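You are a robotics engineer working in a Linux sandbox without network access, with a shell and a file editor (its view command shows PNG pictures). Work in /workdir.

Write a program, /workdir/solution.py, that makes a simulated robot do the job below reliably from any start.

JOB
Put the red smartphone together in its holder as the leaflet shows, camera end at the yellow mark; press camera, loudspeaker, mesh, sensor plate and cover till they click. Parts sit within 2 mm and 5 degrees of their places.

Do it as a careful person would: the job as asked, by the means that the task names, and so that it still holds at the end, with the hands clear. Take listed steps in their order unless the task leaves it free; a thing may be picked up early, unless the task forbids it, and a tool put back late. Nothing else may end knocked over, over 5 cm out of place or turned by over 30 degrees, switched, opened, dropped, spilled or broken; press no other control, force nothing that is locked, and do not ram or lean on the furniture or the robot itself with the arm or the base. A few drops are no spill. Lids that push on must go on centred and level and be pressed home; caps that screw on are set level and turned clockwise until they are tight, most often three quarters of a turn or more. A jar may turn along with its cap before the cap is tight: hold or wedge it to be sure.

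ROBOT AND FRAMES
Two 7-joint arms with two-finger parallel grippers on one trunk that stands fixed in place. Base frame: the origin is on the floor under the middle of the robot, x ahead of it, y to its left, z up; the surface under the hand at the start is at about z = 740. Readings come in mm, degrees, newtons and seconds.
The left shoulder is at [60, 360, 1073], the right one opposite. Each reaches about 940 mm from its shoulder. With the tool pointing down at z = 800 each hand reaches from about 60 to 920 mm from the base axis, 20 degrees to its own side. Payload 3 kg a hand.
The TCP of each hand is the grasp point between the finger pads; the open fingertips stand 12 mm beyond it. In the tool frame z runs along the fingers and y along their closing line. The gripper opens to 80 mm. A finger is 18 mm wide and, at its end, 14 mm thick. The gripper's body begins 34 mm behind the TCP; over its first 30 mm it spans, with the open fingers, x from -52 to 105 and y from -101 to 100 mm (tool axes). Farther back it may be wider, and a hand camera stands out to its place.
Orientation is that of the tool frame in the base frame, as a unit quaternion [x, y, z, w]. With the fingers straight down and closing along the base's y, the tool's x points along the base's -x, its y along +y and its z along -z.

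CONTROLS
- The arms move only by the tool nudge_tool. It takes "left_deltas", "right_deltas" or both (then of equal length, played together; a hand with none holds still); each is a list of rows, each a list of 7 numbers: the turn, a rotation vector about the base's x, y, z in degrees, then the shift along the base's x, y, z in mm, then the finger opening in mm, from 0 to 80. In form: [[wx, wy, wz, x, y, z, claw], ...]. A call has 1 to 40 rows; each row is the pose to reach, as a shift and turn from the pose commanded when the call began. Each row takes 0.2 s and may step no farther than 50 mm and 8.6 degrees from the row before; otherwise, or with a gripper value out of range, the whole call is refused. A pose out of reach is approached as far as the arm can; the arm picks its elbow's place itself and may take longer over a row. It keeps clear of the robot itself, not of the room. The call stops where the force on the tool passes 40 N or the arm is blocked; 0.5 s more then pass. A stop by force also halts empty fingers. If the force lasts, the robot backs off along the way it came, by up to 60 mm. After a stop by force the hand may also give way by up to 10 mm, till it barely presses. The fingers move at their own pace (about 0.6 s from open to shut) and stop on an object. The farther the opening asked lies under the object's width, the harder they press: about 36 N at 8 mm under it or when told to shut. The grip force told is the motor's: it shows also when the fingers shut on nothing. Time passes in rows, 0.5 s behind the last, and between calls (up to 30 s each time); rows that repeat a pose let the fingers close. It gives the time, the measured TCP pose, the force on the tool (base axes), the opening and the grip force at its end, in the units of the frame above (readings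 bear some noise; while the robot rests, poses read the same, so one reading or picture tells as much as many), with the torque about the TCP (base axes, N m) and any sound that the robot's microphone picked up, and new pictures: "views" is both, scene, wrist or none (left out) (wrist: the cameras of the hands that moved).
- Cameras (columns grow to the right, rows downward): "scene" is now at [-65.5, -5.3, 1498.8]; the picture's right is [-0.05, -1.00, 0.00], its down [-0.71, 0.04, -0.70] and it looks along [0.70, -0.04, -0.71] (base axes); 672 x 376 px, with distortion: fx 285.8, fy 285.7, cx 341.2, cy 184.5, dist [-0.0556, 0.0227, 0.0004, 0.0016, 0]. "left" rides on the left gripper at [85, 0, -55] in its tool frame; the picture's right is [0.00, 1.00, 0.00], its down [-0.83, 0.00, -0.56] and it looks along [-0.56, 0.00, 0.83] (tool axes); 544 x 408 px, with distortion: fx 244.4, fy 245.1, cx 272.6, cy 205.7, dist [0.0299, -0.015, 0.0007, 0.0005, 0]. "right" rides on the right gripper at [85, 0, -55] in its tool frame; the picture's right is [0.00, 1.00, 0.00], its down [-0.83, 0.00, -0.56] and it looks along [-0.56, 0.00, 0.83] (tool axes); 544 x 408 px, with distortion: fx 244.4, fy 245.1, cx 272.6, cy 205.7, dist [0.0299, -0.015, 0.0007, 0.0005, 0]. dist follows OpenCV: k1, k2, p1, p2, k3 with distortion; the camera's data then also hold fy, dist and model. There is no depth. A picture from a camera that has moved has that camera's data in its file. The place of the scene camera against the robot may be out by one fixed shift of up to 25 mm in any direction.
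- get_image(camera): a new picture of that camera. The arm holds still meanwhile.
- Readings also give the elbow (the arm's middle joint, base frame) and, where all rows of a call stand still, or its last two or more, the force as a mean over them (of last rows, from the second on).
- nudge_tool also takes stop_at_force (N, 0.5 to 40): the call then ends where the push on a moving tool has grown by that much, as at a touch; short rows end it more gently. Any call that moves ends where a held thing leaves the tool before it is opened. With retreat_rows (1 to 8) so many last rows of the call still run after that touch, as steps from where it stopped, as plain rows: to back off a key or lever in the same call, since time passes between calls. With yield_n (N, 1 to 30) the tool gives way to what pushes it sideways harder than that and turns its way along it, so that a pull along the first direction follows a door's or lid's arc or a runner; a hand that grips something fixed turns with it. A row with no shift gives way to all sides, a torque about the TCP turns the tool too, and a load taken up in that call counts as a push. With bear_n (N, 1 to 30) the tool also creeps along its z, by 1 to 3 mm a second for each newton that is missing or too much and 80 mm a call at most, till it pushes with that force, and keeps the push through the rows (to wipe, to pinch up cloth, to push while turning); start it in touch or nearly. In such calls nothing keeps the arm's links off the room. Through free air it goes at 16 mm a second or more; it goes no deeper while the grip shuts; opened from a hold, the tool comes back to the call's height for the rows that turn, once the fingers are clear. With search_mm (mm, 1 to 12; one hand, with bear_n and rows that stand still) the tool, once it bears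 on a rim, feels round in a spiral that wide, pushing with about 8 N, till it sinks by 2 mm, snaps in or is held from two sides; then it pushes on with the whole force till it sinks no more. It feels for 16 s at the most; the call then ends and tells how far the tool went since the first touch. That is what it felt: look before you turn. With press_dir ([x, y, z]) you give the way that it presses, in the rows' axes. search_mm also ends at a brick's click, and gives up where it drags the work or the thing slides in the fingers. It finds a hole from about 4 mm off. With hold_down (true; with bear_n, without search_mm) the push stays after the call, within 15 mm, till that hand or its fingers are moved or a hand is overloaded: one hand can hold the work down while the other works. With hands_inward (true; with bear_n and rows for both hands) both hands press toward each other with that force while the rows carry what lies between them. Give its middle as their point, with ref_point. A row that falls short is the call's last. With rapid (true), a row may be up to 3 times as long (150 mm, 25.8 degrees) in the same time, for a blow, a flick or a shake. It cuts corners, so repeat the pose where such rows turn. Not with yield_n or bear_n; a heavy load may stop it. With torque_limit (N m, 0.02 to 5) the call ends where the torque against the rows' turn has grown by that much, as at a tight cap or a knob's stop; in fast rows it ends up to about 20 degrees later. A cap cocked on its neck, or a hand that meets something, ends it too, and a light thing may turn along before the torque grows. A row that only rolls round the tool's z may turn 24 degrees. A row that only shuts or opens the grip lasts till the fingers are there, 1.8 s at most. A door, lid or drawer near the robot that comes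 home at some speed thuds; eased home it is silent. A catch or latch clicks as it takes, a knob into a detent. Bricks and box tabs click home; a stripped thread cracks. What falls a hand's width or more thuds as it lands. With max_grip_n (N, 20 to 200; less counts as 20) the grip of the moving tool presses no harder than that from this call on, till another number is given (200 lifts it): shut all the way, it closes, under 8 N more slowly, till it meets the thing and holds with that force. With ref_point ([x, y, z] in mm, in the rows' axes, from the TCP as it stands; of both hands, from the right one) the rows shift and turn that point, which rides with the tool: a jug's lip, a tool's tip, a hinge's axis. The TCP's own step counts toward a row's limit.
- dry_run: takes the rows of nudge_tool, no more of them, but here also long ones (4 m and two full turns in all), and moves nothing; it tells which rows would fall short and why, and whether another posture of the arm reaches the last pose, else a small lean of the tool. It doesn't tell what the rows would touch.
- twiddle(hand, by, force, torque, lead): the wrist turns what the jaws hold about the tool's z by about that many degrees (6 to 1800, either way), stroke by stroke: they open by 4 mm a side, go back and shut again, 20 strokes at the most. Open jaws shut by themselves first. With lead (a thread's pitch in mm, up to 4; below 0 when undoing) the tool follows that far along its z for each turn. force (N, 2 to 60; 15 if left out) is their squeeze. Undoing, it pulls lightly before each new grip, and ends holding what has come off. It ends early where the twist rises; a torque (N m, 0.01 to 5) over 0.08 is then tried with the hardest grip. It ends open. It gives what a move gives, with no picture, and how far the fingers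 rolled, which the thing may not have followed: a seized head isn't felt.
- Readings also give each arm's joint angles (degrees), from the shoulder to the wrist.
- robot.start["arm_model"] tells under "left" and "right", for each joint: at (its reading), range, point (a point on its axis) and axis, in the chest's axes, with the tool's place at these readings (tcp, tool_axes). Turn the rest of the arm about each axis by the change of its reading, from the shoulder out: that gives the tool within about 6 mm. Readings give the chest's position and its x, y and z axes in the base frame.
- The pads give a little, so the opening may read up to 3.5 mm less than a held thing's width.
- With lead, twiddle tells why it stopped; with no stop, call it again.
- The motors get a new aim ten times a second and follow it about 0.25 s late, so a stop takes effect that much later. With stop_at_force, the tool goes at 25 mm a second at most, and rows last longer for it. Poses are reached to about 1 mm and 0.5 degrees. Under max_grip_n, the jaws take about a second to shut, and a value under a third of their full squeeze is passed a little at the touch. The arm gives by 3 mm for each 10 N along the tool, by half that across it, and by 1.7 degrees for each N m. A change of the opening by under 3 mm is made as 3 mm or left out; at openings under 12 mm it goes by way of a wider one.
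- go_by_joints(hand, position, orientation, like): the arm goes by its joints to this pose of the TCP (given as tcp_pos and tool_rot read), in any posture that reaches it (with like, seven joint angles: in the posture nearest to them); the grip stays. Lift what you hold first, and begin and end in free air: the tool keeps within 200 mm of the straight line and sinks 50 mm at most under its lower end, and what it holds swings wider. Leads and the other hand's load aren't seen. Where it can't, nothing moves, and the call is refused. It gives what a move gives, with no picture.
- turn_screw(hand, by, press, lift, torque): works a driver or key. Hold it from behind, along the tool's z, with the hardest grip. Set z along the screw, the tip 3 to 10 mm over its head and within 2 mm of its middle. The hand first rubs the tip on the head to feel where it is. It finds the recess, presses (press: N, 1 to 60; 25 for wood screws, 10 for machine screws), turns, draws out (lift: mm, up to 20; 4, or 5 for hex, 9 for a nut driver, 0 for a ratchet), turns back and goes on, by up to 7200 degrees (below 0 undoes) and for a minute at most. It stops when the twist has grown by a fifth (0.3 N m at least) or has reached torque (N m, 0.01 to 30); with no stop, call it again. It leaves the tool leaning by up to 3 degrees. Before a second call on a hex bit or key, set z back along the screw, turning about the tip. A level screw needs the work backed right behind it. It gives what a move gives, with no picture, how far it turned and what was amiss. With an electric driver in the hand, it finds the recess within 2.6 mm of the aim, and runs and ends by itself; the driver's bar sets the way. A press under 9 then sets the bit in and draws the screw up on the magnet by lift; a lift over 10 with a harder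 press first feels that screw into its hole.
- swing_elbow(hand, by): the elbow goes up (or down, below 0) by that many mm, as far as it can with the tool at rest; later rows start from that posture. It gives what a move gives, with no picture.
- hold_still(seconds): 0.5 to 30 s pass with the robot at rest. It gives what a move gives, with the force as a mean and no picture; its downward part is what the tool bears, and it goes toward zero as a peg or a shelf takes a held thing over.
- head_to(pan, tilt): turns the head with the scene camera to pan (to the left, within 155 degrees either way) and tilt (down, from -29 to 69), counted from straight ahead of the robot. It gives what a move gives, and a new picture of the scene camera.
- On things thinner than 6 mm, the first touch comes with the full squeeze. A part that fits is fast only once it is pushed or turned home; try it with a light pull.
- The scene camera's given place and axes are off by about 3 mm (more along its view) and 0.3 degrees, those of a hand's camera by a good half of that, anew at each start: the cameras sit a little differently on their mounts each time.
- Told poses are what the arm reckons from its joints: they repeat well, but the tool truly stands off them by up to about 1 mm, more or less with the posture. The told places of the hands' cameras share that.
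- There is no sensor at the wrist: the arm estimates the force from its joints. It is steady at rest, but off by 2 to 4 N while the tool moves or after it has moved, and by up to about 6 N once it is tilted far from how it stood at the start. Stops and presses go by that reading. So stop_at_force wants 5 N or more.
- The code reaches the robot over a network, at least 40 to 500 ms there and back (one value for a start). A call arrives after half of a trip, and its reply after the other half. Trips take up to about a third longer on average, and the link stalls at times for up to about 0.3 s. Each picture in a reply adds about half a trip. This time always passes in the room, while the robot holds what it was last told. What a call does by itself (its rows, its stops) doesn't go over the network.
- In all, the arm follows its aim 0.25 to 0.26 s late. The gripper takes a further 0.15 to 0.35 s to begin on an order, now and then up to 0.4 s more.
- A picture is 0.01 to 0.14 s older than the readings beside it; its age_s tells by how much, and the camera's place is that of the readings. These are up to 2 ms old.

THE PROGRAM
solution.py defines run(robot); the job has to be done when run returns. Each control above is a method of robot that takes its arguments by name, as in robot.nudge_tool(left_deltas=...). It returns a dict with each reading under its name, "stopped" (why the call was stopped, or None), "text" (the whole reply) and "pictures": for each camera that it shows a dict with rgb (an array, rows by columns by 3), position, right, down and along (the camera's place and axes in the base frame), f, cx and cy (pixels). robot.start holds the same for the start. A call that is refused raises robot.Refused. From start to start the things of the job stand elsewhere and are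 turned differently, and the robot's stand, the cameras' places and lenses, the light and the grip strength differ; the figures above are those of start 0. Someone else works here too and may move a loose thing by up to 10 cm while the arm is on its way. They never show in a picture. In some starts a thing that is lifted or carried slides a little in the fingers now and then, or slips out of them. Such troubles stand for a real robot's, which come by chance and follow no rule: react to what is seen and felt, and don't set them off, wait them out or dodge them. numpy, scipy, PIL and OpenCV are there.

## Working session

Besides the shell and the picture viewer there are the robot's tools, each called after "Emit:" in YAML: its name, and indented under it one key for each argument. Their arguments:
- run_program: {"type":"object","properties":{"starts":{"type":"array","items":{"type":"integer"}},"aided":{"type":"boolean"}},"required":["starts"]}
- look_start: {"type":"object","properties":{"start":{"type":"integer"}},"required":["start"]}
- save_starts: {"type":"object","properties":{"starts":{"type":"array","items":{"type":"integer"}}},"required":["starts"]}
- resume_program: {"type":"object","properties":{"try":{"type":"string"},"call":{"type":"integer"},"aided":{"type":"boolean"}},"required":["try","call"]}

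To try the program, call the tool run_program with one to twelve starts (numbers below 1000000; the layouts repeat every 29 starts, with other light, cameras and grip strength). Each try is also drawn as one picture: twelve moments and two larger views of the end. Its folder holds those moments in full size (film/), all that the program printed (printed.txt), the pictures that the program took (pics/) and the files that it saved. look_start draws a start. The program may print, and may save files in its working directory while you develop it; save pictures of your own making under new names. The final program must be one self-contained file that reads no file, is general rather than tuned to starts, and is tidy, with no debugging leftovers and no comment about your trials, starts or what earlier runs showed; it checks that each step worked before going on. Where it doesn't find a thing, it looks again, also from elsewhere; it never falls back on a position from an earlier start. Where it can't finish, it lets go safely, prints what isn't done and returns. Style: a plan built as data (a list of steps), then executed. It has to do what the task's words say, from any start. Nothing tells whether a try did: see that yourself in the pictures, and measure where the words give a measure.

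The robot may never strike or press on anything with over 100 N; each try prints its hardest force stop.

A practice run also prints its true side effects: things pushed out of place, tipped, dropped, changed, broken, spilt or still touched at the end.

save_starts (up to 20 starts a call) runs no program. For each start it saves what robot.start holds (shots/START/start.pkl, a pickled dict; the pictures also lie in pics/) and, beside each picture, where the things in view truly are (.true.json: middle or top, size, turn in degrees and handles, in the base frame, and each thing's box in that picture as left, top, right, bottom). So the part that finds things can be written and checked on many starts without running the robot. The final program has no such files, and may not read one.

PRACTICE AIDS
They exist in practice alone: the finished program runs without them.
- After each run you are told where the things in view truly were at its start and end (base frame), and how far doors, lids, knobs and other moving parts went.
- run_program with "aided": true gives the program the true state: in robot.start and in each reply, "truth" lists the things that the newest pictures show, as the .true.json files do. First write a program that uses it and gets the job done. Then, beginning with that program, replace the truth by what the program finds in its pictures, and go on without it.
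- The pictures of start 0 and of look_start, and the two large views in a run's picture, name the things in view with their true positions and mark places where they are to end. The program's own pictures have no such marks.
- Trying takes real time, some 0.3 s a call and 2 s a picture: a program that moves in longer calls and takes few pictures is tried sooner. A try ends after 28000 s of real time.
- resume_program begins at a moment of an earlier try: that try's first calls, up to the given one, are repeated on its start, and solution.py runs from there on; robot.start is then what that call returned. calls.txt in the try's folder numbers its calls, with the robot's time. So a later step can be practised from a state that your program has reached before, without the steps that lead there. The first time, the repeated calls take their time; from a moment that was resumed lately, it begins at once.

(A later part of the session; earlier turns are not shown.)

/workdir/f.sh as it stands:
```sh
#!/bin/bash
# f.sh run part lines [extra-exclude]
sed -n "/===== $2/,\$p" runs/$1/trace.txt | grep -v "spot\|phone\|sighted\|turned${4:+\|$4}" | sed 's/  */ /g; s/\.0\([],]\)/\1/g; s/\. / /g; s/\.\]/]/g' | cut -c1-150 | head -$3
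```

```bash
cd /workdir && sed -n 280,326p src/e_job.py; cat src/c_arm.py src/d_plan.py
```

```text
        if self.at_seat(step, thing):
            return thing
        thing = Thing(model, steadied(*thing))
        on_stand = tilt_of(thing.pose) < 1 and abs(pose[2, 3] - TABLE - PLINTH_TOP) < 2 and not self.over_holder(pose)
        if on_stand and step is not COVER and step not in self.firm_stands | self.upset:
            self.stands[step] = Box(thing.pose, 0.8 * model.size[:2])
            self.firm_stands.add(step)
        return thing

    def triangulate(self, step, above, beside, thing):
        """The pose that suits both pictures, from one that suits the first, and its score."""
        (model, pose), shots = thing, [above, beside]
        if self.over_holder(pose, 40):
            self.see_phone(shots, [thing])
        behind = self.scenery(step, above, pose)
        ray = pose[:3, 3] + (0, 0, model.size[2]) - above.camera[:3, 3]
        depths = [move(ray / ray[2] * (height - pose[2, 3])) @ pose for height in np.arange(TABLE, TABLE + 28, 1.5)]
        pose = max(depths, key=lambda depth: fit([beside], model, depth, [0] * 6, behind, blurs=[1.2]).score)
        pose, score = fit(shots, model, pose, [2, 2, 2, 8, 8, 5], behind, blurs=(2.0, 1.4, 0.8, 0.4, 0, 0))
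        found = [(score, Thing(model, pose))]
        for other, flip in product(self.postures(step)[:2] if model.roll != 90 else (), (0, 180)):
            if other is not model or (flip and not model.symmetric):
                start = pose @ level((0, 0, 0), flip + 90 * (abs(other.size[0] - model.size[0]) > 0.1))
                turned = fit(shots, other, start, [1, 1, 0, 0, 0, 0], behind, blurs=(0.8, 0))
                say('  turned', other.roll, flip, round(turned.score, 3), 'was', round(score, 3))
                found.append((turned.score, Thing(other, turned.pose)))
        return max(found, key=lambda one: one[0])

    # ------------------------------------------------------------ choosing a grip

    def obstacles(self, step, pose):
        """What the fingers could meet near a part."""
        boxes = [Box(place @ box.pose, box.size) for model, place in self.phone() for box in model.boxes]
        boxes += [Box(raised(place, model.top + MAT_TOP), model.size[:2] + 4) for model, place in self.loose(step)]
        boxes += [stand for stand in self.stands.values() if np.linalg.norm(stand.pose[:3, 3] - pose[:3, 3]) > 5]
        return Obstacles(boxes)

    def awkwardness(self, arm, tips):
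        """A cost for a hand that turns its camera away from the robot, comes near the leaflet or is not at work."""
        points = carry(inv(self.holder) @ tips, hand_points(80))
        beyond = max(0, (points[:, 1] - 0.5 * points[:, 2]).max() - BACK_OF_BENCH)
        turned = abs(wrap(yaw_of(tips) - heading(tips[:3, 3] - arm.shoulder)))
        return 0.5 * beyond + turned / 30 + 3 * (arm is not self.arm)

    def choose(self, step, thing):
        """A grip on the part or, where there is none, a fingertip on its top."""
        return self.pinch(step, thing) or self.poke(carry(thing.pose, (0, 0, thing.model.top)))


# ---------------------------------------------------------------- arms

TABLE = 740.0
HOVER = TABLE + 27          # the hand and its load pass over everything at this height
TRAVEL = TABLE + 33
ROW_SHIFT, ROW_TURN = 45.0, 8.0     # the longest step of one row
CARRY_SHIFT = 25.0
WRIST_BACK, WRIST_SIDE = 219.0, 88.0    # the wrist, from the fingertips
STRETCH = 712.0                         # the wrist's reach from the shoulder
YAW_RANGE = {'left': (-200, 110), 'right': (-110, 200)}  # from the direction in which the arm points
ELBOW_ROOM = 240.0          # round the parked hand


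Thing = namedtuple('Thing', 'model pose')


class Trouble(Exception):
    """A try that has to be begun again."""


def lean_and_yaw(tips):
    """The fingers' lean from upright, as a rotation vector in the hand's own axes, and their yaw."""
    axis = np.cross(tips[2, :3], [0, 0, 1])
    lean = axis / (np.linalg.norm(axis) + 1e-12) * tilt_of(tips)
    return lean, yaw_of(tips @ move(turn=-lean))


def underside(model):
    width, length = model.size[:2] / 2
    return np.array(list(product(np.linspace(-width, width, 9), np.linspace(-length, length, 17), [model.foot])))


@cache
def hand_points(opening, inner=0):
    """Points on the fingers, which shut by inner mm each, and on the underside of the gripper's body."""
    fingers = product(np.linspace(-9, 9, 7), np.linspace(-inner, FINGER_THICK, 8), (0, 12), SIDES)
    body = product((-105, -50, 0, 52), range(-100, 101, 25), [46])
    return np.array([[x, a * (opening / 2 + y), z] for x, y, z, a in fingers] + list(body))


class Arm:
    """One arm, steered by the pose of the point between its fingertips."""

    def __init__(self, robot, side):
        self.robot, self.side = robot, side
        start = robot.start
        self.shoulder = (np.array(start['chest position'])
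                         + np.array(start['arm_model'][side]['point'][1]) @ np.array(start['chest axes']))
        self.rest = level((500, 1.22 * self.shoulder[1], TABLE + 240))
        self.heard_click = False
        self.note(start)
        self.aim, self.opening = self.tips, 80.0     # as last commanded
        self.load = None                             # the part in the fingers: its model and its pose there
        self.mount = inv(self.tips) @ told_camera(start['pictures'][side])

    def note(self, reply):
        def reading(name):
            return np.array(reply[f'{self.side}_{name}'], float)

        tool = move(reading('tcp_pos'), Rotation.from_quat(reading('tool_rot')).as_rotvec(degrees=True))
        self.reply, self.tips = reply, tool @ TIPS
        self.gap, self.squeeze = float(reading('grip_width')), float(reading('finger_force'))
        self.heard_click |= any(sound in reply['text'].partition('heard')[2] for sound in ('snap', 'click'))

    def wrist_yaw(self, tips):
        """The yaw of this pose as the wrist would count it, and how far that is inside the wrist's range."""
        low, high = heading(carry(tips, (0, 0, WRIST_BACK)) - self.shoulder) + np.array(YAW_RANGE[self.side])
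        middle = (low + high) / 2
        offset = wrap(lean_and_yaw(tips)[1] - middle)
        return middle + offset, high - middle - abs(offset)

    def overreach(self, tips):
        shoulder = carry(inv(tips), self.shoulder)
        return np.hypot(shoulder[2] - WRIST_BACK, np.hypot(*shoulder[:2]) - WRIST_SIDE) - STRETCH

    def reaches(self, tips):
        apart = np.linalg.norm(tips[:2, 3] - self.rest[:2, 3] * (1, -1)) > ELBOW_ROOM
        return apart and self.overreach(tips) <= 0 and self.wrist_yaw(tips)[1] >= 0

    def drawn_in(self, tips):
        """The pose, moved toward the shoulder if it is out of reach."""
        home = (self.shoulder - tips[:3, 3]) * (1, 1, 0)
        return move(1.1 * max(0, self.overreach(tips)) * home / np.linalg.norm(home)) @ tips

    def clear(self, tips, opening, height):
        """The pose, raised if need be till the hand and its load are above the height."""
        lowest = carry(tips, hand_points(round(opening)))[:, 2].min()
        if self.load:
            lowest = min(lowest, carry(tips @ self.load.pose, underside(self.load.model))[:, 2].min())
        return raised(tips, max(0, height - lowest))

    def line(self, start, end, step=ROW_SHIFT):
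        """Poses from start to end, the wrist turning the way that it can."""
        a, b = (np.r_[pose[:3, 3], lean_and_yaw(pose)[0], self.wrist_yaw(pose)[0]] for pose in (start, end))
        shift, turn = np.linalg.norm(b[:3] - a[:3]), np.linalg.norm(b[3:6] - a[3:6]) + abs(b[6] - a[6])
        step = min(step, CARRY_SHIFT) if self.load else step
        count = int(np.ceil(max(shift / step + turn / 20, turn / ROW_TURN, 1)))
        poses = [level(p[:3], p[6]) @ move(turn=p[3:6]) for p in np.linspace(a, b, count + 1)[1:]]
        return poses if turn < 10 else [self.drawn_in(pose) for pose in poses]

    def play(self, poses, opening=None, **options):
        """Run through the poses; ends early where the robot stops the call."""
        self.opening = self.opening if opening is None else float(np.clip(opening, 0, 80))
        while poses:
            now, rows = self.aim @ inv(TIPS), []
            for self.aim in poses[:40]:
                tool = self.aim @ inv(TIPS)
                rows.append([*turn_of(tool @ inv(now)), *(tool[:3, 3] - now[:3, 3]), self.opening])
                if np.linalg.norm(rows[-1][:3]) > 150:
                    break
            poses = poses[len(rows):]
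            try:
                self.note(self.robot.nudge_tool(**{f'{self.side}_deltas': np.round(rows, 3).tolist()},
                                                **{k: v for k, v in options.items() if k != 'views' or not poses}))
            except self.robot.Refused as refusal:
                self.aim = self.tips
                raise Trouble(f'a move was refused ({refusal})') from refusal
            # The robot does not tell its commanded pose; the arm scatters round it by half a millimetre.
            miss = gap_between(self.aim, self.tips)
            lost = self.reply['stopped'] or np.abs(miss[:3]).max() > 2 or np.abs(miss[3:]).max() > 0.8
            self.aim = self.tips if lost else self.aim @ move(0.25 * miss[:3])
            if self.reply['stopped'] or np.abs(miss).max() > 4:
                break
            poses = poses and self.line(self.aim, poses[0])[:-1] + poses
        return self.reply

    def go(self, *stations, opening=None, step=ROW_SHIFT, rest=0, **options):
        """Move through free air, from station to station."""
        for _ in range(3):
            poses = [self.aim]
            for station in stations:
                if np.abs(gap_between(poses[-1], station)).max() > 0.8:
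                    poses += self.line(poses[-1], station, step) + [station]
            self.play(poses[1:-1] + [stations[-1]] * (1 + rest), opening, **options)
            if (stop := self.reply['stopped']):
                if self.load or 'left the tool' not in stop:    # shut fingers that leave a part are no loss
                    raise Trouble(f"the {self.side} arm {stop.split(';')[0]}")
                continue
            miss = np.abs(gap_between(self.tips, stations[-1])).max()
            if miss < 2:
                return
            if miss > 20:
                break
            stations = stations[-1:]
        raise Trouble(f'the {self.side} arm fell short')

    def grip(self, opening, **options):
        self.play([self.aim] * 5, opening, **options)

    def settle(self, target, tolerance):
        """Come down onto the target till the arm happens to stop close to it; False if the hand is held up."""
        poses = self.line(self.aim, target, 3.0)
        for slack in np.linspace(1, 2, 10):
            self.play(poses + [target], stop_at_force=12)
            miss = gap_between(target, self.tips)[:3]
            if self.reply['stopped'] or miss[2] > 1.1:
                return False
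            if (np.abs(miss) < slack * np.array(tolerance)).all():
                break
            poses = [raised(target, 2.5), target]
        return True

    def shot(self):
        pictures = self.reply.get('pictures') or {}
        if self.side not in pictures:
            pictures = self.robot.get_image(camera=self.side)['pictures']
        return Shot(pictures[self.side], self.tips @ self.mount, self.tips, self.gap)

    def calibrate(self, pictures):
        """Shift the camera on its mount till the open fingers appear where they are."""
        for blurs in (ROUGH, FINE):
            shots = [Shot(picture, self.mount, np.eye(4), gap) for picture, gap in pictures]
            seen = fit(shots, finger_model(pictures[0][1]), np.eye(4), [20, 20, 20, 0, 0, 0], held=True, blurs=blurs)
            self.mount = inv(seen.pose) @ self.mount
        return seen.score


# ---------------------------------------------------------------- the plan

# seat: the part's place on the frame (the frame's own is in the holder).
# across: the fingers take it by its sides, else by its ends.
# offset: how far off its middle they take it, to clear its neighbours and the holder's brackets.
# height: the fingertips over its foot.  hinge: how far its far edge is tipped up as it is set in.
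Step = namedtuple('Step', 'part seat across offset height hinge clicks')
PLAN = [
    Step('frame', (0, 0, 0), True, 0, 0.4, 0, False),
    Step('camera', (-13.7, 52.3, FLOOR), False, 6.7, 2.0, 0, True),
    Step('earpiece', (6.8, 52.3, FLOOR), False, 0, 2.2, 0, False),
    Step('motor', (20.5, 52.3, FLOOR), False, 1.8, 2.8, 7, False),
    Step('loudspeaker', (13.7, -49.6, FLOOR), False, -6.7, 1.8, 0, True),
    Step('mesh', (13.7, -53.75, FLOOR + 4), False, -3, 1.2, 0, True),
    Step('port board', (-13.4, -49.6, FLOOR), False, 6, 1.8, 0, False),
    Step('main board', (0, 32.1, FLOOR), True, 0, 1.6, 0, False),
    Step('sensor plate', (0, 32.1, FLOOR + 3.6), True, 0, -0.8, 0, True),
    Step('battery', (0, -9.7, FLOOR), True, 0, 2.5, 0, False),
    Step('cover', (0, 0, 1.6), True, 0, 4.2, 0, True),
]
FRAME, COVER = PLAN[0], PLAN[-1]
LOOSE_UNDER_COVER = ('earpiece', 'motor', 'port board', 'battery')

LOWEST_EDGE = 8.8           # of a leaning finger, from its middle
LEANS = range(-15, 36, 5)   # about the closing line; below 0 the camera goes down
SWINGS = (0, -10, 10, -20, 20)
BRACKETS_BEGIN = 39.0       # fingers farther than this from the frame's middle meet the holder's brackets
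BACK_OF_BENCH = 170.0       # behind the holder's middle, where the leaflet leans
DETOUR = 100.0              # the cost of laying a part down to take it again
TOPPLE = 36.0               # the lean at which a part that stands on edge falls over
MEETING = np.array([600.0, 0.0, TABLE + 160])   # where a part passes from hand to hand
TRIES = 14

# hold: the fingertips' pose on the part.  swing: how far the closing fingers turn the part.
# direct: the part can be put into its seat, or be righted, like this.
Way = namedtuple('Way', 'cost hold across width swing direct')
# tips: the fingertips' pose as the part is taken.  way: None for a fingertip on its top.
# hinge: None if the part has to be laid down and taken anew.
Grip = namedtuple('Grip', 'arm tips opening way hinge')


@cache
def ways_to_hold(step, model):
    """The ways of taking a part between the fingers, the best first."""
    ways = []
    for across in (True, False):
        width, length = model.size[[0, 1] if across else [1, 0]]
        offsets, low = np.array([0, -0.4, 0.4, -0.8, 0.8, -1, 1]) * min(length / 2 + 2, 48), model.foot + 0.3
        if model.roll == 180:       # by one end, which leaves the other end to the other hand
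            useful = product([a * (0.1 * length + FINGER_WIDTH / 2) for a in SIDES if across], [low], [0])
        elif model.roll == 90:      # by both ends, so that a lean of the hand topples it
            useful = product([] if across else [0], [low], (0, -5, -10))
        else:
            spots = offsets[np.abs(offsets) < BRACKETS_BEGIN] if length > 70 else [step.offset]
            useful = product(spots if across == step.across else [], [step.height], LEANS)
        kinds = [(*kind, True) for kind in useful] + list(product(offsets, [low], LEANS, [False]))
        for (offset, height, lean, direct), flip, swing in product(kinds if width < 70 else (), (0, 180), SWINGS):
            height += 0.6 * LOWEST_EDGE * abs(np.sin(np.radians(lean)))    # a mere corner has to reach deeper
            upright = level((0, offset, height), flip + 90) if across else level((offset, 0, height), flip)
            cost = abs(lean) + 3 * abs(swing) + (0.2 * abs(offset) if direct else DETOUR + 25 * abs(offset) / length)
            ways.append(Way(cost, upright @ move(turn=(0, lean, 0)), across, width, swing, direct))
    return sorted(ways, key=lambda way: way.cost)


def swung(way):
    """A part turned about the upright through the fingertips."""
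    pivot = move(way.hold[:3, 3])
    return pivot @ level((0, 0, 0), way.swing) @ inv(pivot)


def hinged(model, angle):
    """A part tipped about its near edge."""
    edge = move((0, model.size[1] / 2, 0))
    return inv(edge) @ move(turn=(angle, 0, 0)) @ edge


def bite(model, pose, tips, across):
    """How far the pads reach down the part's sides, at the side where that is less."""
    edges = [[(a / 2, t, 1) if across else (t, a / 2, 1) for t in np.linspace(-0.5, 0.5, 41)] for a in SIDES]
    edges = carry(inv(tips) @ pose, edges * model.size)
    return np.where(np.abs(edges[..., 0]) < 8, edges[..., 2], 0).max(axis=1).min()


class Obstacles:
    """Upright boxes that the hand and its load have to keep out of."""

    def __init__(self, boxes):
        self.frames = np.array([inv(flattened(box.pose))[:2] for box in boxes])
        self.halves = np.array([box.size / 2 for box in boxes])
        self.tops = np.array([box.pose[2, 3] for box in boxes])[:, None]

    def aside(self, points):
        """How far each point is beside each box."""
        within = self.frames[:, :, :3] @ points.T + self.frames[:, :, 3:]
        return (np.abs(within) - self.halves[:, :, None]).max(axis=1)

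    def lift(self, points, ground):
        """How far the points have to rise to pass over the ground and the boxes; below 0 if they may sink."""
        over_boxes = (self.tops - points[:, 2])[self.aside(points) < 0.7]
        return 0.3 + over_boxes.max(initial=ground - points[:, 2].min())

    def clearance(self, points):
        """How far the points keep aside from the boxes that they are not above; 6 mm is plenty."""
        return self.aside(points)[points[:, 2] < self.tops].min(initial=6)


def edge_lift(model, pose):
    """How far its tilt lifts a thing's edges over its middle, across and along."""
    return np.abs(pose[2, :2]) * model.size[:2] / 2


def flattened(pose, height=None):
    return level((*pose[:2, 3], pose[2, 3] if height is None else height), yaw_of(pose))


def steadied(model, pose):
    """The pose without those tilts that are too slight to be told from none."""
    lean, yaw = lean_and_yaw(pose)
    return level(pose[:3, 3], yaw) @ move(turn=lean * np.r_[edge_lift(model, pose)[::-1] > 0.9, 0])
```

```bash
cd /workdir && cat src/b1_vision.py src/b2_spot.py; cat xd.py xg.py xf.py devhooks.py
```

```text
# ---------------------------------------------------------------- pictures

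def told_camera(picture):
    axes = np.stack([picture['right'], picture['down'], picture['along']], axis=1)
    return move(picture['position'], Rotation.from_matrix(axes).as_rotvec(degrees=True))


class Shot:
    """A picture without distortion and its camera's pose; for a hand's camera also the fingers' pose and gap."""

    def __init__(self, picture, camera, tips=None, gap=80.0):
        self.lens = np.array([[picture['f'], 0, picture['cx']],
                              [0, picture.get('fy', picture['f']), picture['cy']], [0, 0, 1]])
        height, width = picture['rgb'].shape[:2]
        maps = cv2.initUndistortRectifyMap(self.lens, np.array(picture.get('dist', np.zeros(5)), float),
                                           None, self.lens, (width, height), cv2.CV_32FC1)
        self.rgb = cv2.remap(picture['rgb'].astype(np.float32), *maps, cv2.INTER_CUBIC,
                             borderMode=cv2.BORDER_REPLICATE)
        self.camera, self.tips, self.gap = camera, tips, gap
        inside = (maps[0] > 2) & (maps[0] < width - 3) & (maps[1] > 2) & (maps[1] < height - 3)
        self.open_view = self.clear = inside    # all but the hand, with and without the fingertips
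        if tips is None:
            return
        hand = np.zeros(inside.shape, np.uint8)
        hand[int(self.pixels(carry(tips, [40, 0, 45]))[1]) - 3:] = 1
        for a in SIDES:
            link = [[x, a * (gap / 2 + y), z] for x in (-11, 11) for y, z in ((9, 19), (16, 15), (16, 46), (45, 40))]
            fill_hull(hand, self.pixels(carry(tips, link)))
        self.open_view = inside & (hand == 0)
        for _, points in faces(self, finger_model(gap), tips):
            fill_hull(hand, points)
        self.clear = inside & (grown(hand, 2) == 0)

    def matrix(self, pose):
        return self.lens @ (inv(self.camera) @ pose)[:3]

    def pixels(self, points):
        image = carry(inv(self.camera), points) @ self.lens.T
        return image[..., :2] / np.maximum(image[..., 2:], 1e-3)

    def from_above(self, centre, size, scale):
        """The level plane through centre, seen from above: picture, what of it is seen, pixel to base xy."""
        to_base = np.array([[1, 0, centre[0] * scale - size / 2], [0, -1, centre[1] * scale + size / 2], [0, 0, scale]]) / scale
        plane = self.matrix(move((0, 0, centre[2])))[:, [0, 1, 3]] @ to_base
        flags = cv2.INTER_LINEAR | cv2.WARP_INVERSE_MAP
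        seen = cv2.warpPerspective(self.clear.astype(np.float32), plane, (size, size), flags=flags) > 0.99
        columns, rows = np.meshgrid(np.arange(size), np.arange(size))
        seen &= plane[2, 0] * columns + plane[2, 1] * rows + plane[2, 2] > 0
        image = cv2.warpPerspective(self.rgb, plane, (size, size), flags=flags)
        return cv2.GaussianBlur(image, (0, 0), 0.7), seen, to_base


def fill_hull(mask, points):
    hull = cv2.convexHull(np.clip(points, -3000, 3000).astype(np.float32))
    cv2.fillConvexPoly(mask, np.round(hull).astype(np.int32), 1)


def grown(mask, by):
    return cv2.dilate(mask, cv2.getStructuringElement(cv2.MORPH_ELLIPSE, (2 * by + 1, 2 * by + 1)))


def project_faces(matrix, model):
    """The model's patches in pixels, in drawing order."""
    images = [(colour, corners @ matrix[:, :3].T + matrix[:, 3]) for colour, corners in model.patches]
    return [(colour, (image[:, :2] / np.maximum(image[:, 2:], 1e-3)).astype(np.float32)) for colour, image in images]


def faces(shot, model, pose):
    return project_faces(shot.matrix(pose), model)


def draw(patches, box, sharpness=1.25):
    """Each colour's share of each pixel in the box, and the share that no patch covers."""
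    left, top, width, height = box
    shares, rest = {}, np.ones((height, width), np.float32)
    for colour, points in reversed(patches):
        share = shares.setdefault(colour, np.zeros_like(rest))
        x0, y0 = np.maximum(np.floor(points.min(axis=0)) - 3, (left, top)).astype(int)
        x1, y1 = np.minimum(np.ceil(points.max(axis=0)) + 4, (left + width, top + height)).astype(int)
        if x0 >= x1 or y0 >= y1:
            continue
        hull = cv2.convexHull(points)[:, 0]
        edges = np.roll(hull, -1, axis=0) - hull
        lengths = np.hypot(*edges.T)
        real = lengths > 0.01
        if real.sum() < 3:
            continue
        normals = np.stack([-edges[real, 1], edges[real, 0]], axis=1) / lengths[real, None]
        by_row = normals[:, 1:] * np.arange(y0, y1, dtype=np.float32) - (normals * hull[real]).sum(1, keepdims=True)
        by_column = normals[:, :1] * np.arange(x0, x1, dtype=np.float32)
        depth = (by_row[:, :, None] + by_column[:, None, :]).min(axis=0)
        window = np.s_[y0 - top:y1 - top, x0 - left:x1 - left]
        cover = (0.5 + 0.5 * np.tanh(depth * np.float32(sharpness))) * rest[window]
        share[window] += cover
        rest[window] -= cover
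    return shares, rest


class Comparison:
    """One picture against the drawing of a thing in front of its scenery."""

    def __init__(self, shot, model, pose, behind, before, held, blur):
        self.shot, self.model, self.blur = shot, model, blur
        region = np.zeros(shot.clear.shape, np.uint8)
        for _, points in faces(shot, model, pose):
            fill_hull(region, points)
        hidden = np.zeros_like(region)
        for other, its_pose in before:
            for _, points in faces(shot, other, its_pose):
                fill_hull(hidden, points)
        region = grown(region, int(4 + 2 * blur)) & (shot.open_view if held else shot.clear) & (1 - grown(hidden, 2))
        self.pixels = int(region.sum())
        if self.pixels < 80:
            return
        self.box = left, top, width, height = cv2.boundingRect(region)
        self.mask = region[top:top + height, left:left + width].astype(np.float32)
        self.used = self.mask > 0
        self.norms = [self.smooth(self.mask, s) + 1e-6 for s in (blur, 3 + 2 * blur)]
        self.seen = self.edges(shot.rgb[top:top + height, left:left + width] @ model.tint)
        backdrop, bare = draw([], self.box)
        layers = []
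        for other, its_pose in reversed(behind):
            backdrop, rest = draw(faces(shot, other, its_pose), self.box)
            layers += [share * bare for share in backdrop.values() if (share * bare).sum() > 2]
            bare = bare * rest
        self.backdrop = np.stack(layers + [bare], axis=2)

    @staticmethod
    def smooth(image, sigma):
        return cv2.GaussianBlur(image, (0, 0), sigma).reshape(image.shape) if sigma else image

    def edges(self, image):
        """Band-pass within the mask, so that soft shadows count for little."""
        image = image * self.mask[..., None]
        fine = self.smooth(image, self.blur) / self.norms[0][..., None]
        return (fine - 0.9 * self.smooth(image, 3 + 2 * self.blur) / self.norms[1][..., None])[self.used].astype(float)

    def layers(self, pose):
        shares, rest = draw(faces(self.shot, self.model, pose), self.box)
        return list(shares), np.concatenate([np.stack(list(shares.values()), axis=2),
                                             self.backdrop * rest[..., None]], axis=2)

    def linearise(self, pose, axes):
        """Normal equations for a small move along the axes, and how much of the picture the thing explains."""
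        names, layers = self.layers(pose)
        basis, own = self.edges(layers), len(names)
        usual = np.array([COLOURS[name] for name in names], float) @ self.model.tint
        rest = np.linalg.pinv(basis[:, own:], 1e-4)
        drawn = basis[:, :own] @ usual
        drawn -= basis[:, own:] @ (rest @ drawn)
        gain = np.clip((drawn * self.seen).sum() / ((drawn ** 2).sum() + 1e-6), 0.4, 3.0)
        misfit = ((self.seen - basis[:, own:] @ (rest @ self.seen) - gain * drawn) ** 2).sum()
        scenery = self.edges(self.backdrop)
        without = ((self.seen - scenery @ (np.linalg.pinv(scenery, 1e-4) @ self.seen)) ** 2).sum()
        pull = np.r_[np.full(own, 0.3 + self.blur), np.full(basis.shape[1] - own, 0.01)]
        wanted = np.vstack([gain * usual, np.full((basis.shape[1] - own, 3), 60.0)])
        weight = np.ones(len(basis))
        for _ in range(3):
            solve = inv(basis.T @ (basis * weight[:, None]) + np.diag(pull))
            colours = solve @ (basis.T @ (self.seen * weight[:, None]) + pull[:, None] * wanted)
            error = self.seen - basis @ colours
            squares = (error ** 2).mean(axis=1)
            weight = 1 / (1 + squares / ((9 * gain) ** 2 + 4 * self.blur * squares.mean()))
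        slopes = []
        for axis in axes:
            step = np.eye(6)[axis] * 0.05
            change = (self.layers(pose @ move(step[:3], step[3:]))[1] - layers) @ colours.astype(np.float32)
            slope = self.edges(change) / 0.05
            slopes.append((slope - basis @ (solve @ (basis.T @ (slope * weight[:, None])))).ravel())
        slopes = np.array(slopes).reshape(len(axes), error.size)
        weighted = slopes * np.repeat(weight, 3) / (20 * gain) ** 2
        return weighted @ slopes.T, weighted @ error.ravel(), misfit, without


Fit = namedtuple('Fit', 'pose score')
ROUGH = (5.0, 4.0, 3.0, 2.0, 1.4, 0.8, 0, 0)
FINE = (2.0, 1.2, 0.6, 0, 0)
QUICK = (2.0, 1.0, 0.5)
GRAIN = 60.0                # the contrast of a bare surface, per pixel


def fit(shots, model, guess, spread, behind=(), before=(), held=False, blurs=FINE):
    """The pose near the guess at which the model looks most like the pictures.

    spread tells how far the guess may be off along and about the thing's own axes (0 holds an axis).
    The score is the part of the contrast in the thing's region that the thing explains.
    """
    spread = np.array(spread, float)
    axes = np.flatnonzero(spread)
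    pose, score = guess, 0.0
    for blur in blurs:
        views = [Comparison(shot, model, pose, behind, before, held, blur) for shot in shots]
        terms = [view.linearise(pose, axes) for view in views if view.pixels >= 80]
        if not terms:
            return Fit(guess, 0.0)
        stiffness, force, misfit, without = (sum(term) for term in zip(*terms))
        step = np.zeros(6)
        step[axes] = np.linalg.solve(stiffness + np.diag(spread[axes] ** -2),
                                     force - gap_between(guess, pose)[axes] / spread[axes] ** 2)
        step /= max(1.0, np.abs(step[:3]).max() / (1 + blur), np.abs(step[3:]).max() / 5)
        pose, score = pose @ move(step[:3], step[3:]), 1 - misfit / without
    return Fit(pose, score)


def spot(views, model, height, span, detail=1, count=3):
    """The level poses at which the model, seen from above, best matches the pictures; the best first.

    Each view is a shot and the place round which to search it, as far as span.
    """
    scale = detail * min(1.0, 15 / np.sqrt(model.size[0] * model.size[1]) + 0.1)
    margin = max(4.0, 3 / scale)
    half = int((np.hypot(*model.size[:2]) / 2 + margin) * scale) + 2
    size = fft.next_fast_len(2 * int(span * scale + half), real=True)
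    images, seen, to_base = map(np.array, zip(*(
        shot.from_above((*centre[:2], height + model.size[2]), size, scale) for shot, centre in views)))
    images = np.moveaxis(images, 3, 0) * seen
    colours, power, seen = (fft.rfft2(field.astype(np.float32)) for field in (images, (images ** 2).sum(axis=0), seen))

    def mask(kernel):
        return fft.rfft2(kernel.astype(np.float32), (size, size)).conj()[..., None, :, :]

    def sums(spectrum):
        return fft.irfft2(spectrum, (size, size))[..., :size - 2 * half, :size - 2 * half]

    best, best_yaw = np.zeros((2, len(views), size - 2 * half, size - 2 * half), np.float32)
    for yaw in range(0, 180 if model.symmetric else 360, 10 // detail):
        view = np.array([[scale, 0, 0, half], [0, -scale, 0, half], [0, 0, 0, 1]]) @ level((0, 0, 0), yaw)
        shares, rest = draw(project_faces(view, model), (0, 0, 2 * half + 1, 2 * half + 1), 0.8)
        window = grown((rest < 0.5).astype(np.uint8), int(margin * scale))
        drawn = sum(np.multiply.outer(COLOURS[name], share) for name, share in shares.items())
        # Within the window the picture is taken as gain * drawn + rest * ground, with any colour for the ground.
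        whole = mask(window)
        area, total = np.maximum(sums(seen * whole), 1), sums(power * whole)
        ground, ground_area = sums(colours * mask(window * rest)), np.maximum(sums(seen * mask(window * rest ** 2)), 1)
        shared = sums(seen * mask(window * rest * drawn))
        match = sums((colours * mask(window * drawn)).sum(axis=0)) - (shared * ground).sum(axis=0) / ground_area
        strength = sums(seen * mask(window * (drawn ** 2).sum(axis=0))) - (shared ** 2).sum(axis=0) / ground_area
        gain = np.clip(match / np.maximum(strength, 1), 0.7, 2.2)
        misfit = total - (ground ** 2).sum(axis=0) / ground_area - 2 * gain * match + gain ** 2 * strength
        contrast = total - (sums(colours * whole) ** 2).sum(axis=0) / area
        score = (contrast - misfit) / (np.abs(contrast) + GRAIN * area) * np.clip(2.5 * area / int(window.sum()) - 1.5, 0, 1)
        best_yaw[score > best] = yaw
        best = np.maximum(best, score)
    found = []
    for scores, yaws, plane, _ in [(*view, n) for view in zip(best, best_yaw, to_base) for n in range(count)]:
        row, column = map(int, np.unravel_index(scores.argmax(), scores.shape))
        place = (plane @ (column + half, row + half, 1))[:2]
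        found.append(Fit(level((*place, height), yaws[row, column]), float(scores[row, column])))
        cv2.circle(scores, (column, row), half, 0, -1)
    return sorted(found, key=lambda lead: -lead.score)


def surprises(shot, earlier, things, height, count=3):
    """Places in a level plane that look neither as in an earlier picture, nor like bare ground or a known thing."""
    image = cv2.GaussianBlur(shot.rgb, (0, 0), 0.8)
    size = image.shape[1::-1]
    now, then = (one.matrix(move((0, 0, height)))[:, [0, 1, 3]] for one in (shot, earlier))
    as_before = cv2.warpPerspective(cv2.GaussianBlur(earlier.rgb, (0, 0), 0.8), now @ inv(then), size)
    seen = shot.clear * (cv2.warpPerspective(earlier.clear.astype(np.float32), now @ inv(then), size) > 0.99)
    as_drawn = cv2.medianBlur(np.clip(image, 0, 255).astype(np.uint8), 41).astype(np.float32)
    for model, pose in things:
        shares, rest = draw(faces(shot, model, pose), (0, 0, *size))
        as_drawn = as_drawn * rest[..., None] + sum(
            share[..., None] * np.median(image[share >= 0.8 * share.max()], axis=0) for share in shares.values())

    def oddness(expected):
        """A change of colour counts fully; one of brightness, which may be a shadow's, counts little."""
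        hue = [rgb / (rgb.mean(axis=2, keepdims=True) + 20) for rgb in (image, expected)]
        light = np.log((image.mean(axis=2) + 20) / (expected.mean(axis=2) + 20))
        return np.minimum(np.linalg.norm(hue[0] - hue[1], axis=2) + 0.3 * np.abs(light), 0.5)

    odd = cv2.GaussianBlur(cv2.erode(np.minimum(oddness(as_before), oddness(as_drawn)) * seen, None), (0, 0), 3)
    found = []
    for _ in range(count):
        row, column = map(int, np.unravel_index(odd.argmax(), odd.shape))
        place = inv(now) @ (column, row, 1)
        found.append(Fit(move((*place[:2] / place[2], height)), float(odd[row, column])))
        cv2.circle(odd, (column, row), 25, 0, -1)
    return found

# ---- development wrapper
TN={'frame':'compact phone frame','camera':'twin camera','earpiece':'earpiece','motor':'vibration motor','loudspeaker':'loudspeaker','mesh':'slotted speaker mesh','port board':'charging port board','main board':'small main board','sensor plate':'fingerprint sensor plate','battery':'compact battery','cover':'compact back cover'}
DEV={'part':'start','trace':None,'robot':None}
def say(*w):
    r=DEV['robot'];print(f'#{r.n}',*w,file=DEV['trace'],flush=True)
_shot=Arm.shot
def shot(self):
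    s=keep(_shot(self),DEV['part']);t=DEV['robot'].truth.get(TN.get(DEV['part']))
    say(f'   [s{SHOTS[0]:03d}]',(t['centre'],t['yaw'],t['tilt'],t['foot_top_z']) if t else '');return s
Arm.shot=shot
_do=Job.do
def do(self,step):
    DEV['part']=step.part;say('=====',step.part,f'real {time.time()-DEV["robot"].t0:.0f}');return _do(self,step)
Job.do=do
_print=print
def print(*a,**k):
    if 'file' not in k and DEV['trace']:
        _print('!!',*a,file=DEV['trace'],flush=True)
        if 'in its place' in str(a[0]): return
    _print(*a,**k)
_run=run
def run(robot):
    DEV['robot']=Logged(robot);DEV['trace']=open('trace.txt','w');_run(DEV['robot']);print('calls',DEV['robot'].n,'real',int(time.time()-DEV['robot'].t0))
_ih=Job.in_hand
def in_hand(self,step,arm,shot,behind):
    t=DEV['robot'].truth.get(TN[step.part]);m,held=arm.load
    if t: say('   true-held',(np.array(t['centre'])-carry(shot.tips@held,(0,0,(m.top+m.foot)/2)))@shot.tips[:3,:3],'tilt',t['tilt'],'exp',round(tilt_of(shot.tips@held),1))
    return _ih(self,step,arm,shot,behind)
Job.in_hand=in_hand

# ---- fault injection: every small part is first laid on its back or side
_do3=Job.do
def do(self,step):
    if MODELS[step.part].small and step not in self.upset:
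        DEV['part']=step.part;say('----- upsetting',step.part)
        th=self.find(step);m=th.model;back=m.rolled(180)
        fake=Thing(back,th.pose@level((0,0,0),90*(m.size[0]>m.size[1])))
        g=self.pinch(step,fake,90)
        if g:
            self.upset.add(step);self.pick(step,fake,g);self.hand_over(step,g.arm);self.lay_aside(step,self.arm)
    try: _do3(self,step)
    except LookupError as e:
        t=DEV['robot'].truth.get(TN[step.part]);print('FAILED',e,t['centre'],t['yaw'],t['tilt'])
Job.do=do
Job.look_over=lambda self: None

# ---- fault injection: every part is dropped once on its way
FAULT={'rows':None,'done':set(),'rng':None}
_pick=Job.pick
def pick(self,step,pose,grip):
    _pick(self,step,pose,grip)
    if FAULT['rng'] is None: FAULT['rng']=np.random.default_rng(int(abs(self.robot.start['left_tcp_pos'][0]*1000+self.robot.start['right_tcp_pos'][1]*10))+SEED)
    if step.part not in FAULT['done']: FAULT['done'].add(step.part);FAULT['rows']=int(FAULT['rng'].integers(1,19))
Job.pick=pick
SEED=0
def nudge_tool(s,**kw):
    call=Logged.__getattr__(s,'nudge_tool');side='left' if 'left_deltas' in kw else 'right';rows=kw[side+'_deltas']
    if rows[-1][6]>0: FAULT['rows']=None
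    if FAULT['rows'] is None: return call(**kw)
    k=FAULT['rows']
    if k>=len(rows): FAULT['rows']-=len(rows);return call(**kw)
    FAULT['rows']=None
    rows=[list(r) for r in (rows+[rows[-1]]*4)[:k+4]]
    for r in rows[k:]: r[6]=min(80,max(DEV['gap']+8,14))
    kw[side+'_deltas']=rows;kw.pop('views',None)
    o=call(**kw);o['stopped']='stopped in row 0: the held thing left the tool'
    say('DROP at',o[side+'_tcp_pos']);return o
Logged.nudge_tool=nudge_tool
_note=Arm.note
def note(self,reply):
    _note(self,reply)
    if getattr(self,'load',None): DEV['gap']=self.gap
Arm.note=note
_do2=Job.do
def do(self,step):
    try: _do2(self,step)
    except LookupError as e:
        t=DEV['robot'].truth.get(TN[step.part]);print('FAILED',e,t['centre'],t['yaw'],t['tilt'])
        if step is PLAN[0]: raise
Job.do=do
Job.look_over=lambda self: None


# ---- development helpers
import pickle, time
np.set_printoptions(precision=2, suppress=True, linewidth=200)
def desc(T): return np.r_[T[:3,3],Rotation.from_matrix(T[:3,:3]).as_euler('xyz',degrees=True)].round(2)
def extra(o): return ' | '.join(l for l in o['text'].split('\n') if l and not l.startswith(('left_','right_','chest','head','time','truth')))[:300]
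class Logged:
    def __init__(s, robot):
        s.r=robot; s.start=robot.start; s.Refused=robot.Refused; s.n=0; s.log=open('log.txt','w'); s.t0=time.time(); s.truth={}; s.see(robot.start)
    def see(s,o):
        for t in o.get('truth',[]) or []: s.truth[t['name']]=t
    def __getattr__(s,name):
        def call(**kw):
            t=time.time(); o=getattr(s.r,name)(**kw); s.n+=1; s.see(o)
            side='left' if 'left_deltas' in kw or kw.get('hand')=='left' else 'right'
            rows=kw.get(side+'_deltas')
            k={a:b for a,b in kw.items() if not a.endswith('deltas')}
            print(f"#{s.n} {name} {side} t={o.get('time_s')} real={time.time()-s.t0:.0f}/{time.time()-t:.1f}", (len(rows),np.array(rows[-1])) if rows else '', k, 'at',o.get(side+'_tcp_pos'),'F',o.get(side+'_ft_force'),'w',o.get(side+'_grip_width'),o.get(side+'_finger_force'),extra(o) if name!='get_image' else '',file=s.log,flush=True)
            return o
        return call
SHOTS=[0]
def keep(shot,name):
    SHOTS[0]+=1
    d=dict(shot.__dict__);d['rgb']=np.clip(shot.rgb,0,255).round().astype(np.uint8);d['clear']=np.packbits(shot.clear);d['open_view']=np.packbits(shot.open_view)
    pickle.dump(d,open(f's{SHOTS[0]:03d}_{name.replace(" ","_")}.pkl','wb'));return shot
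```

```bash
cd /workdir && ls runs | tail -8; ./f.sh 026_start17 earpiece 150 | head -170; cat dev.py v5.py st2.py
```

```text
021_start0
022_start0
023_start30
023_start32
024_start0
025_start0
026_start17
026_start7
#190 ===== earpiece real 257
#190 lead [625.97 -30.14 740.94 0 0 -89.89] 0
#192 [s056] ([625, -29, 742], 88, 180, [740, 745])
#192 above right 180 [625.56 -29.6 739.01 -2.02 -1.3 87.32] 0.91
#193 [s057] ([625, -29, 742], 88, 180, [740, 745])
#193 above right None None 0
#194 [s058] ([625, -29, 742], 88, 180, [740, 745])
#195 [s059] ([625, -29, 742], 88, 180, [740, 745])
#196 [s060] ([625, -29, 742], 88, 180, [740, 745])
#197 [s061] ([625, -29, 742], 88, 180, [740, 745])
#199 [s062] ([625, -29, 742], 88, 180, [740, 745])
#200 [s063] ([625, -29, 742], 88, 180, [740, 745])
#201 [s064] ([625, -29, 742], 88, 180, [740, 745])
#202 [s065] ([625, -29, 742], 88, 180, [740, 745])
#202 change [ 760 -140 745] 0.24
#202 change [791 293 745] 0.24
#202 change [790 -5 757] 0.24
#202 change [725 173 745] 0.2
#202 change [700 185 745] 0.2
#202 change [784 168 745] 0.2
#202 change [758 171 745] 0.18
#202 change [671 -79 757] 0.18
#202 change [792 402 745] 0.18
#202 change [ 788 -138 745] 0.17
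#202 change [ 756 -165 745] 0.17
#202 change [ 597 -168 745] 0.16
#202 change [683 -42 757] 0.16
#202 change [689 288 745] 0.15
#202 change [ 648 -168 745] 0.15
#202 change [ 573 -134 745] 0.15
#202 change [699 24 757] 0.15
#202 change [683 -20 757] 0.1
#202 lead [ 760.4 -140.46 745 0 0 -89.87] 0
#204 [s066] ([625, -29, 742], 88, 180, [740, 745])
#204 above right None None 0
#204 lead [ 703.44 -350.2 750 0 0 90 ] 0
#205 [s067] ([625, -29, 742], 88, 180, [740, 745])
#205 above right None None 0
#205 lead [790.83 292.69 745 0 0 -89.87] 0
#207 [s068] ([625, -29, 742], 88, 180, [740, 745])
#207 above left 90 [792.41 308.91 763.99 -0.52 -0.71 -2.28] 0.31
#207 lead [789.92 -5.04 757 0 0 -89.87] 0
#208 [s069] ([625, -29, 742], 88, 180, [740, 745])
#208 above left None None 0
#208 lead [724.96 173.01 745 0 0 -89.87] 0
#209 [s070] ([625, -29, 742], 88, 180, [740, 745])
#209 above left None None 0
#209 lead [700.17 185.07 745 0 0 -89.87] 0
#211 [s071] ([625, -29, 742], 88, 180, [740, 745])
#211 above left None None 0
#211 lead [784.5 168.32 745 0 0 -89.87] 0
#213 [s072] ([625, -29, 742], 88, 180, [740, 745])
#213 above left None None 0
#213 lead [ 685.44 -374.49 750 0 0 0 ] 0
#216 [s073] ([625, -29, 742], 88, 180, [740, 745])
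#216 above right 90 [ 710.86 -362.77 757.4 4.32 -6.54 0.22] 0.35
#218 [s074] ([625, -29, 742], 88, 180, [740, 745])
#218 above right 180 [ 699.11 -359.55 747.35 9.28 -2.54 91.21] 0.19
#218 lead [799.17 -38.22 755.19 0 0 -90.41] 0
#219 [s075] ([625, -29, 742], 88, 180, [740, 745])
#219 above right None None 0
#220 [s076] ([625, -29, 742], 88, 180, [740, 745])
#221 [s077] ([625, -29, 742], 88, 180, [740, 745])
#222 [s078] ([625, -29, 742], 88, 180, [740, 745])
#223 [s079] ([625, -29, 742], 88, 180, [740, 745])
#225 [s080] ([625, -29, 742], 88, 180, [740, 745])
#226 [s081] ([625, -29, 742], 88, 180, [740, 745])
#227 [s082] ([625, -29, 742], 88, 180, [740, 745])
#228 [s083] ([625, -29, 742], 88, 180, [740, 745])
#228 change [795 302 745] 0.46
#228 change [687 303 745] 0.44
#228 change [ 737 -281 745] 0.38
#228 change [739 169 745] 0.31
#228 change [701 181 745] 0.31
#228 change [ 604 -171 745] 0.2
#228 lead [795.09 302.16 745 0 0 -90.27] 0
#229 [s084] ([625, -29, 742], 88, 180, [740, 745])
#229 above left 180 [797.83 294.8 746.89 10.03 0.72 -2.25] 0.27
#229 lead [894.48 187.62 750 0 0 0 ] 0
#230 [s085] ([625, -29, 742], 88, 180, [740, 745])
#230 above left 90 [909.73 171.55 749.59 -2.45 -3.72 1.85] 0.43
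#231 [s086] ([625, -29, 742], 88, 180, [740, 745])
#231 above left None None 0
#231 lead [687.15 303.41 745 0 0 -90.27] 0
#232 [s087] ([625, -29, 742], 88, 180, [740, 745])
#232 above left 180 [693.12 292.9 744.04 2.97 -4.36 6.59] 0.16
#232 lead [ 737 -281.34 745 0 0 -90.27] 0
#234 [s088] ([625, -29, 742], 88, 180, [740, 745])
#234 above right 180 [ 745.77 -258.43 750.32 0.41 0.02 87.11] 0.58
#235 [s089] ([625, -29, 742], 88, 180, [740, 745])
#235 above right None None 0
#235 lead [739.05 168.86 745 0 0 -90.27] 0
#237 [s090] ([625, -29, 742], 88, 180, [740, 745])
#237 above left None None 0
#237 lead [701.31 181.43 745 0 0 -90.27] 0
#239 [s091] ([625, -29, 742], 88, 180, [740, 745])
#239 above left None None 0
#239 lead [ 603.62 -171.38 745 0 0 -90.27] 0
#242 [s092] ([625, -29, 742], 88, 180, [740, 745])
#242 above right 90 [ 604.06 -171.63 779.9 -7.44 0.37 0.14] 0.24
#242 lead [ 909.88 -210.38 750 0 0 0 ] 0
#244 [s093] ([625, -29, 742], 88, 180, [740, 745])
#244 above right 0 [ 917.73 -212.05 766.81 -7.12 -14.99 0.29] 0.02
#244 lead [ 674.88 -307.76 750 0 0 90 ] 0
#245 [s094] ([625, -29, 742], 88, 180, [740, 745])
#245 above right None None 0
#245 lead [799.7 -37.85 755.62 0 0 -90.36] 0
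#246 [s095] ([625, -29, 742], 88, 180, [740, 745])
#246 above right None None 0
#247 [s096] ([625, -29, 742], 88, 180, [740, 745])
#248 [s097] ([625, -29, 742], 88, 180, [740, 745])
#249 [s098] ([625, -29, 742], 88, 180, [740, 745])
#250 [s099] ([625, -29, 742], 88, 180, [740, 745])
#252 [s100] ([625, -29, 742], 88, 180, [740, 745])
#253 [s101] ([625, -29, 742], 88, 180, [740, 745])
#254 [s102] ([625, -29, 742], 88, 180, [740, 745])
#255 [s103] ([625, -29, 742], 88, 180, [740, 745])
#255 change [674 318 745] 0.49
#255 change [672 267 745] 0.49
#255 change [736 422 745] 0.47
#255 change [582 319 745] 0.46
#255 change [632 424 745] 0.45
#255 change [580 266 745] 0.45
#255 change [ 716 -496 745] 0.28
#255 change [ 513 -106 745] 0.27
#255 change [ 513 -219 745] 0.26
#255 change [693 -52 757] 0.2
#255 change [778 -51 757] 0.16
#255 lead [673.67 318.16 745 0 0 -90.13] 0
#256 [s104] ([625, -29, 742], 88, 180, [740, 745])
#256 above left 180 [684.22 295.78 742.65 -0.42 -3.05 9.58] 0.17
#256 lead [ 682.93 -357.18 750 0 0 0 ] 0
#258 [s105] ([625, -29, 742], 88, 180, [740, 745])
#258 above right 180 [ 662.29 -372.06 761.87 11.99 -24.23 -7.84] 0.42
#259 [s106] ([625, -29, 742], 88, 180, [740, 745])
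#259 above right 90 [ 637.61 -353.26 735.68 -0.65 11.86 90.76] 0.24
#259 lead [671.77 266.75 745 0 0 -90.13] 0
#261 [s107] ([625, -29, 742], 88, 180, [740, 745])
#261 above left 90 [684.46 296.32 775.85 10.12 10.07 88.12] 0.32
#261 lead [735.64 421.96 745 0 0 -90.13] 0
#262 [s108] ([625, -29, 742], 88, 180, [740, 745])
#262 above left 180 [746.83 433.58 769.82 0.18 -9.4 4.98] 0.34
#262 lead [582.31 319.11 745 0 0 -90.13] 0
#263 [s109] ([625, -29, 742], 88, 180, [740, 745])
#263 above left 90 [602.95 312.1 758.83 -1.26 15.77 92.05] 0.07
#263 lead [631.78 424.39 745 0 0 -90.13] 0
#264 [s110] ([625, -29, 742], 88, 180, [740, 745])
#264 above left None None 0
#264 lead [580.04 266.06 745 0 0 -90.13] 0
#265 [s111] ([625, -29, 742], 88, 180, [740, 745])
import pickle,sys,os
os.environ.setdefault('OMP_NUM_THREADS','1');os.environ.setdefault('OPENBLAS_NUM_THREADS','1')
import glob
for f in sorted(glob.glob('/workdir/src/[a-e]*.py')): exec(compile(open(f).read(),f,'exec'))
np.set_printoptions(precision=2,suppress=True,linewidth=200)
def load(f):
    d=pickle.load(open(glob.glob(f)[0],'rb'));s=Shot.__new__(Shot);s.__dict__.update(d);s.rgb=s.rgb.astype(np.float32)
    for k in('clear','open_view'): setattr(s,k,np.unpackbits(d[k])[:s.rgb[...,0].size].reshape(s.rgb.shape[:2])>0)
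    return s
def desc(T): return np.r_[T[:3,3],Rotation.from_matrix(T[:3,:3]).as_euler('xyz',degrees=True)].round(2)
def overlay(shot,items,sc=3,box=None,g=1.0,pad=14,mask=None,text=None):
    P=[p for m,T in items for p in faces(shot,m,T)]
    if box is None:
        A=np.vstack([p for _,p in faces(shot,*items[-1])]);lo=np.maximum(A.min(0)-pad,0).astype(int);hi=np.minimum(A.max(0)+pad,shot.rgb.shape[1::-1]).astype(int);box=(*lo,*hi)
    x0,y0,x1,y1=box
    src=shot.rgb*g
    if mask is not None: src=src*(0.5+0.5*mask[...,None])
    im=cv2.resize((255*np.clip(src[y0:y1,x0:x1]/255,0,1)**.7).astype(np.uint8),None,fx=sc,fy=sc,interpolation=cv2.INTER_CUBIC)
    for _,p in P:
        h=cv2.convexHull(p)[:,0];cv2.polylines(im,[np.clip(((h-[x0,y0]+.5)*sc-.5)*16,-1e6,1e6).astype(np.int32)],True,(0,255,0),1,cv2.LINE_AA,4)
    if shot.tips is not None: im=im[::-1,::-1].copy()
    if text: cv2.putText(im,text,(3,14),0,.5,(255,255,0),1,cv2.LINE_AA)
    return im
def sheet(vis,f='m.png',W=1800):
    rows=[];cur=[]
    for v in vis:
        v=v[:,:W]
        if sum(c.shape[1]+2 for c in cur)+v.shape[1]>W: rows.append(cur);cur=[]
        cur.append(v)
    rows.append(cur);out=[]
    W=max(sum(c.shape[1]+2 for c in r) for r in rows)
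    for r in rows:
        h=max(c.shape[0] for c in r);im=np.zeros((h+2,W,3),np.uint8);x=0
        for c in r: im[:c.shape[0],x:x+c.shape[1]]=c;x+=c.shape[1]+2
        out.append(im)
    cv2.imwrite(f,np.vstack(out)[...,::-1])
from dev import *
import sys
vis=[]
for a in sys.argv[1:]:
    run,n=a.split(':');s=load(f'runs/{run}/s{int(n):03d}_*');im=(255*np.clip(s.rgb/255,0,1)**.7).astype(np.uint8)[:330][::-1,::-1].copy()
    cv2.putText(im,n,(3,18),0,.6,(255,255,0),2);vis.append(im)
sheet(vis,W=1700)
import re,glob,sys,collections,numpy as np
S=collections.defaultdict(list)
for f in sum((glob.glob(f'runs/{a}*/trace.txt') for a in sys.argv[1:]),[]):
    part=None;t=None
    for l in open(f):
        if '=====' in l: part=l.split('===== ')[1].split(' real')[0]
        m=re.search(r'\[s\d+\] \(\[(.*?)\]',l)
        if m: t=np.array(eval(m.group(1)))
        m=re.search(r'(above|both).*\[([^\]]*)\] (-?[\d.]+)( lift.*)?$',re.sub(r' lift.*','',l))
        if m and t is not None:
            p=np.array(m.group(2).split(),float);ok=np.linalg.norm(p[:2]-t[:2])<4
            S[part,m.group(1),'ok' if ok else 'WRONG','hi' if t[2]>753.5 else 'lo'].append(float(m.group(3)))
for k in sorted(S):
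    v=np.sort(S[k])
    if k[2]=='ok': print(k,len(v),v[:3],np.median(v).round(2))
    elif v[-1]>0.15: print(k,len(v),v[-4:])
```

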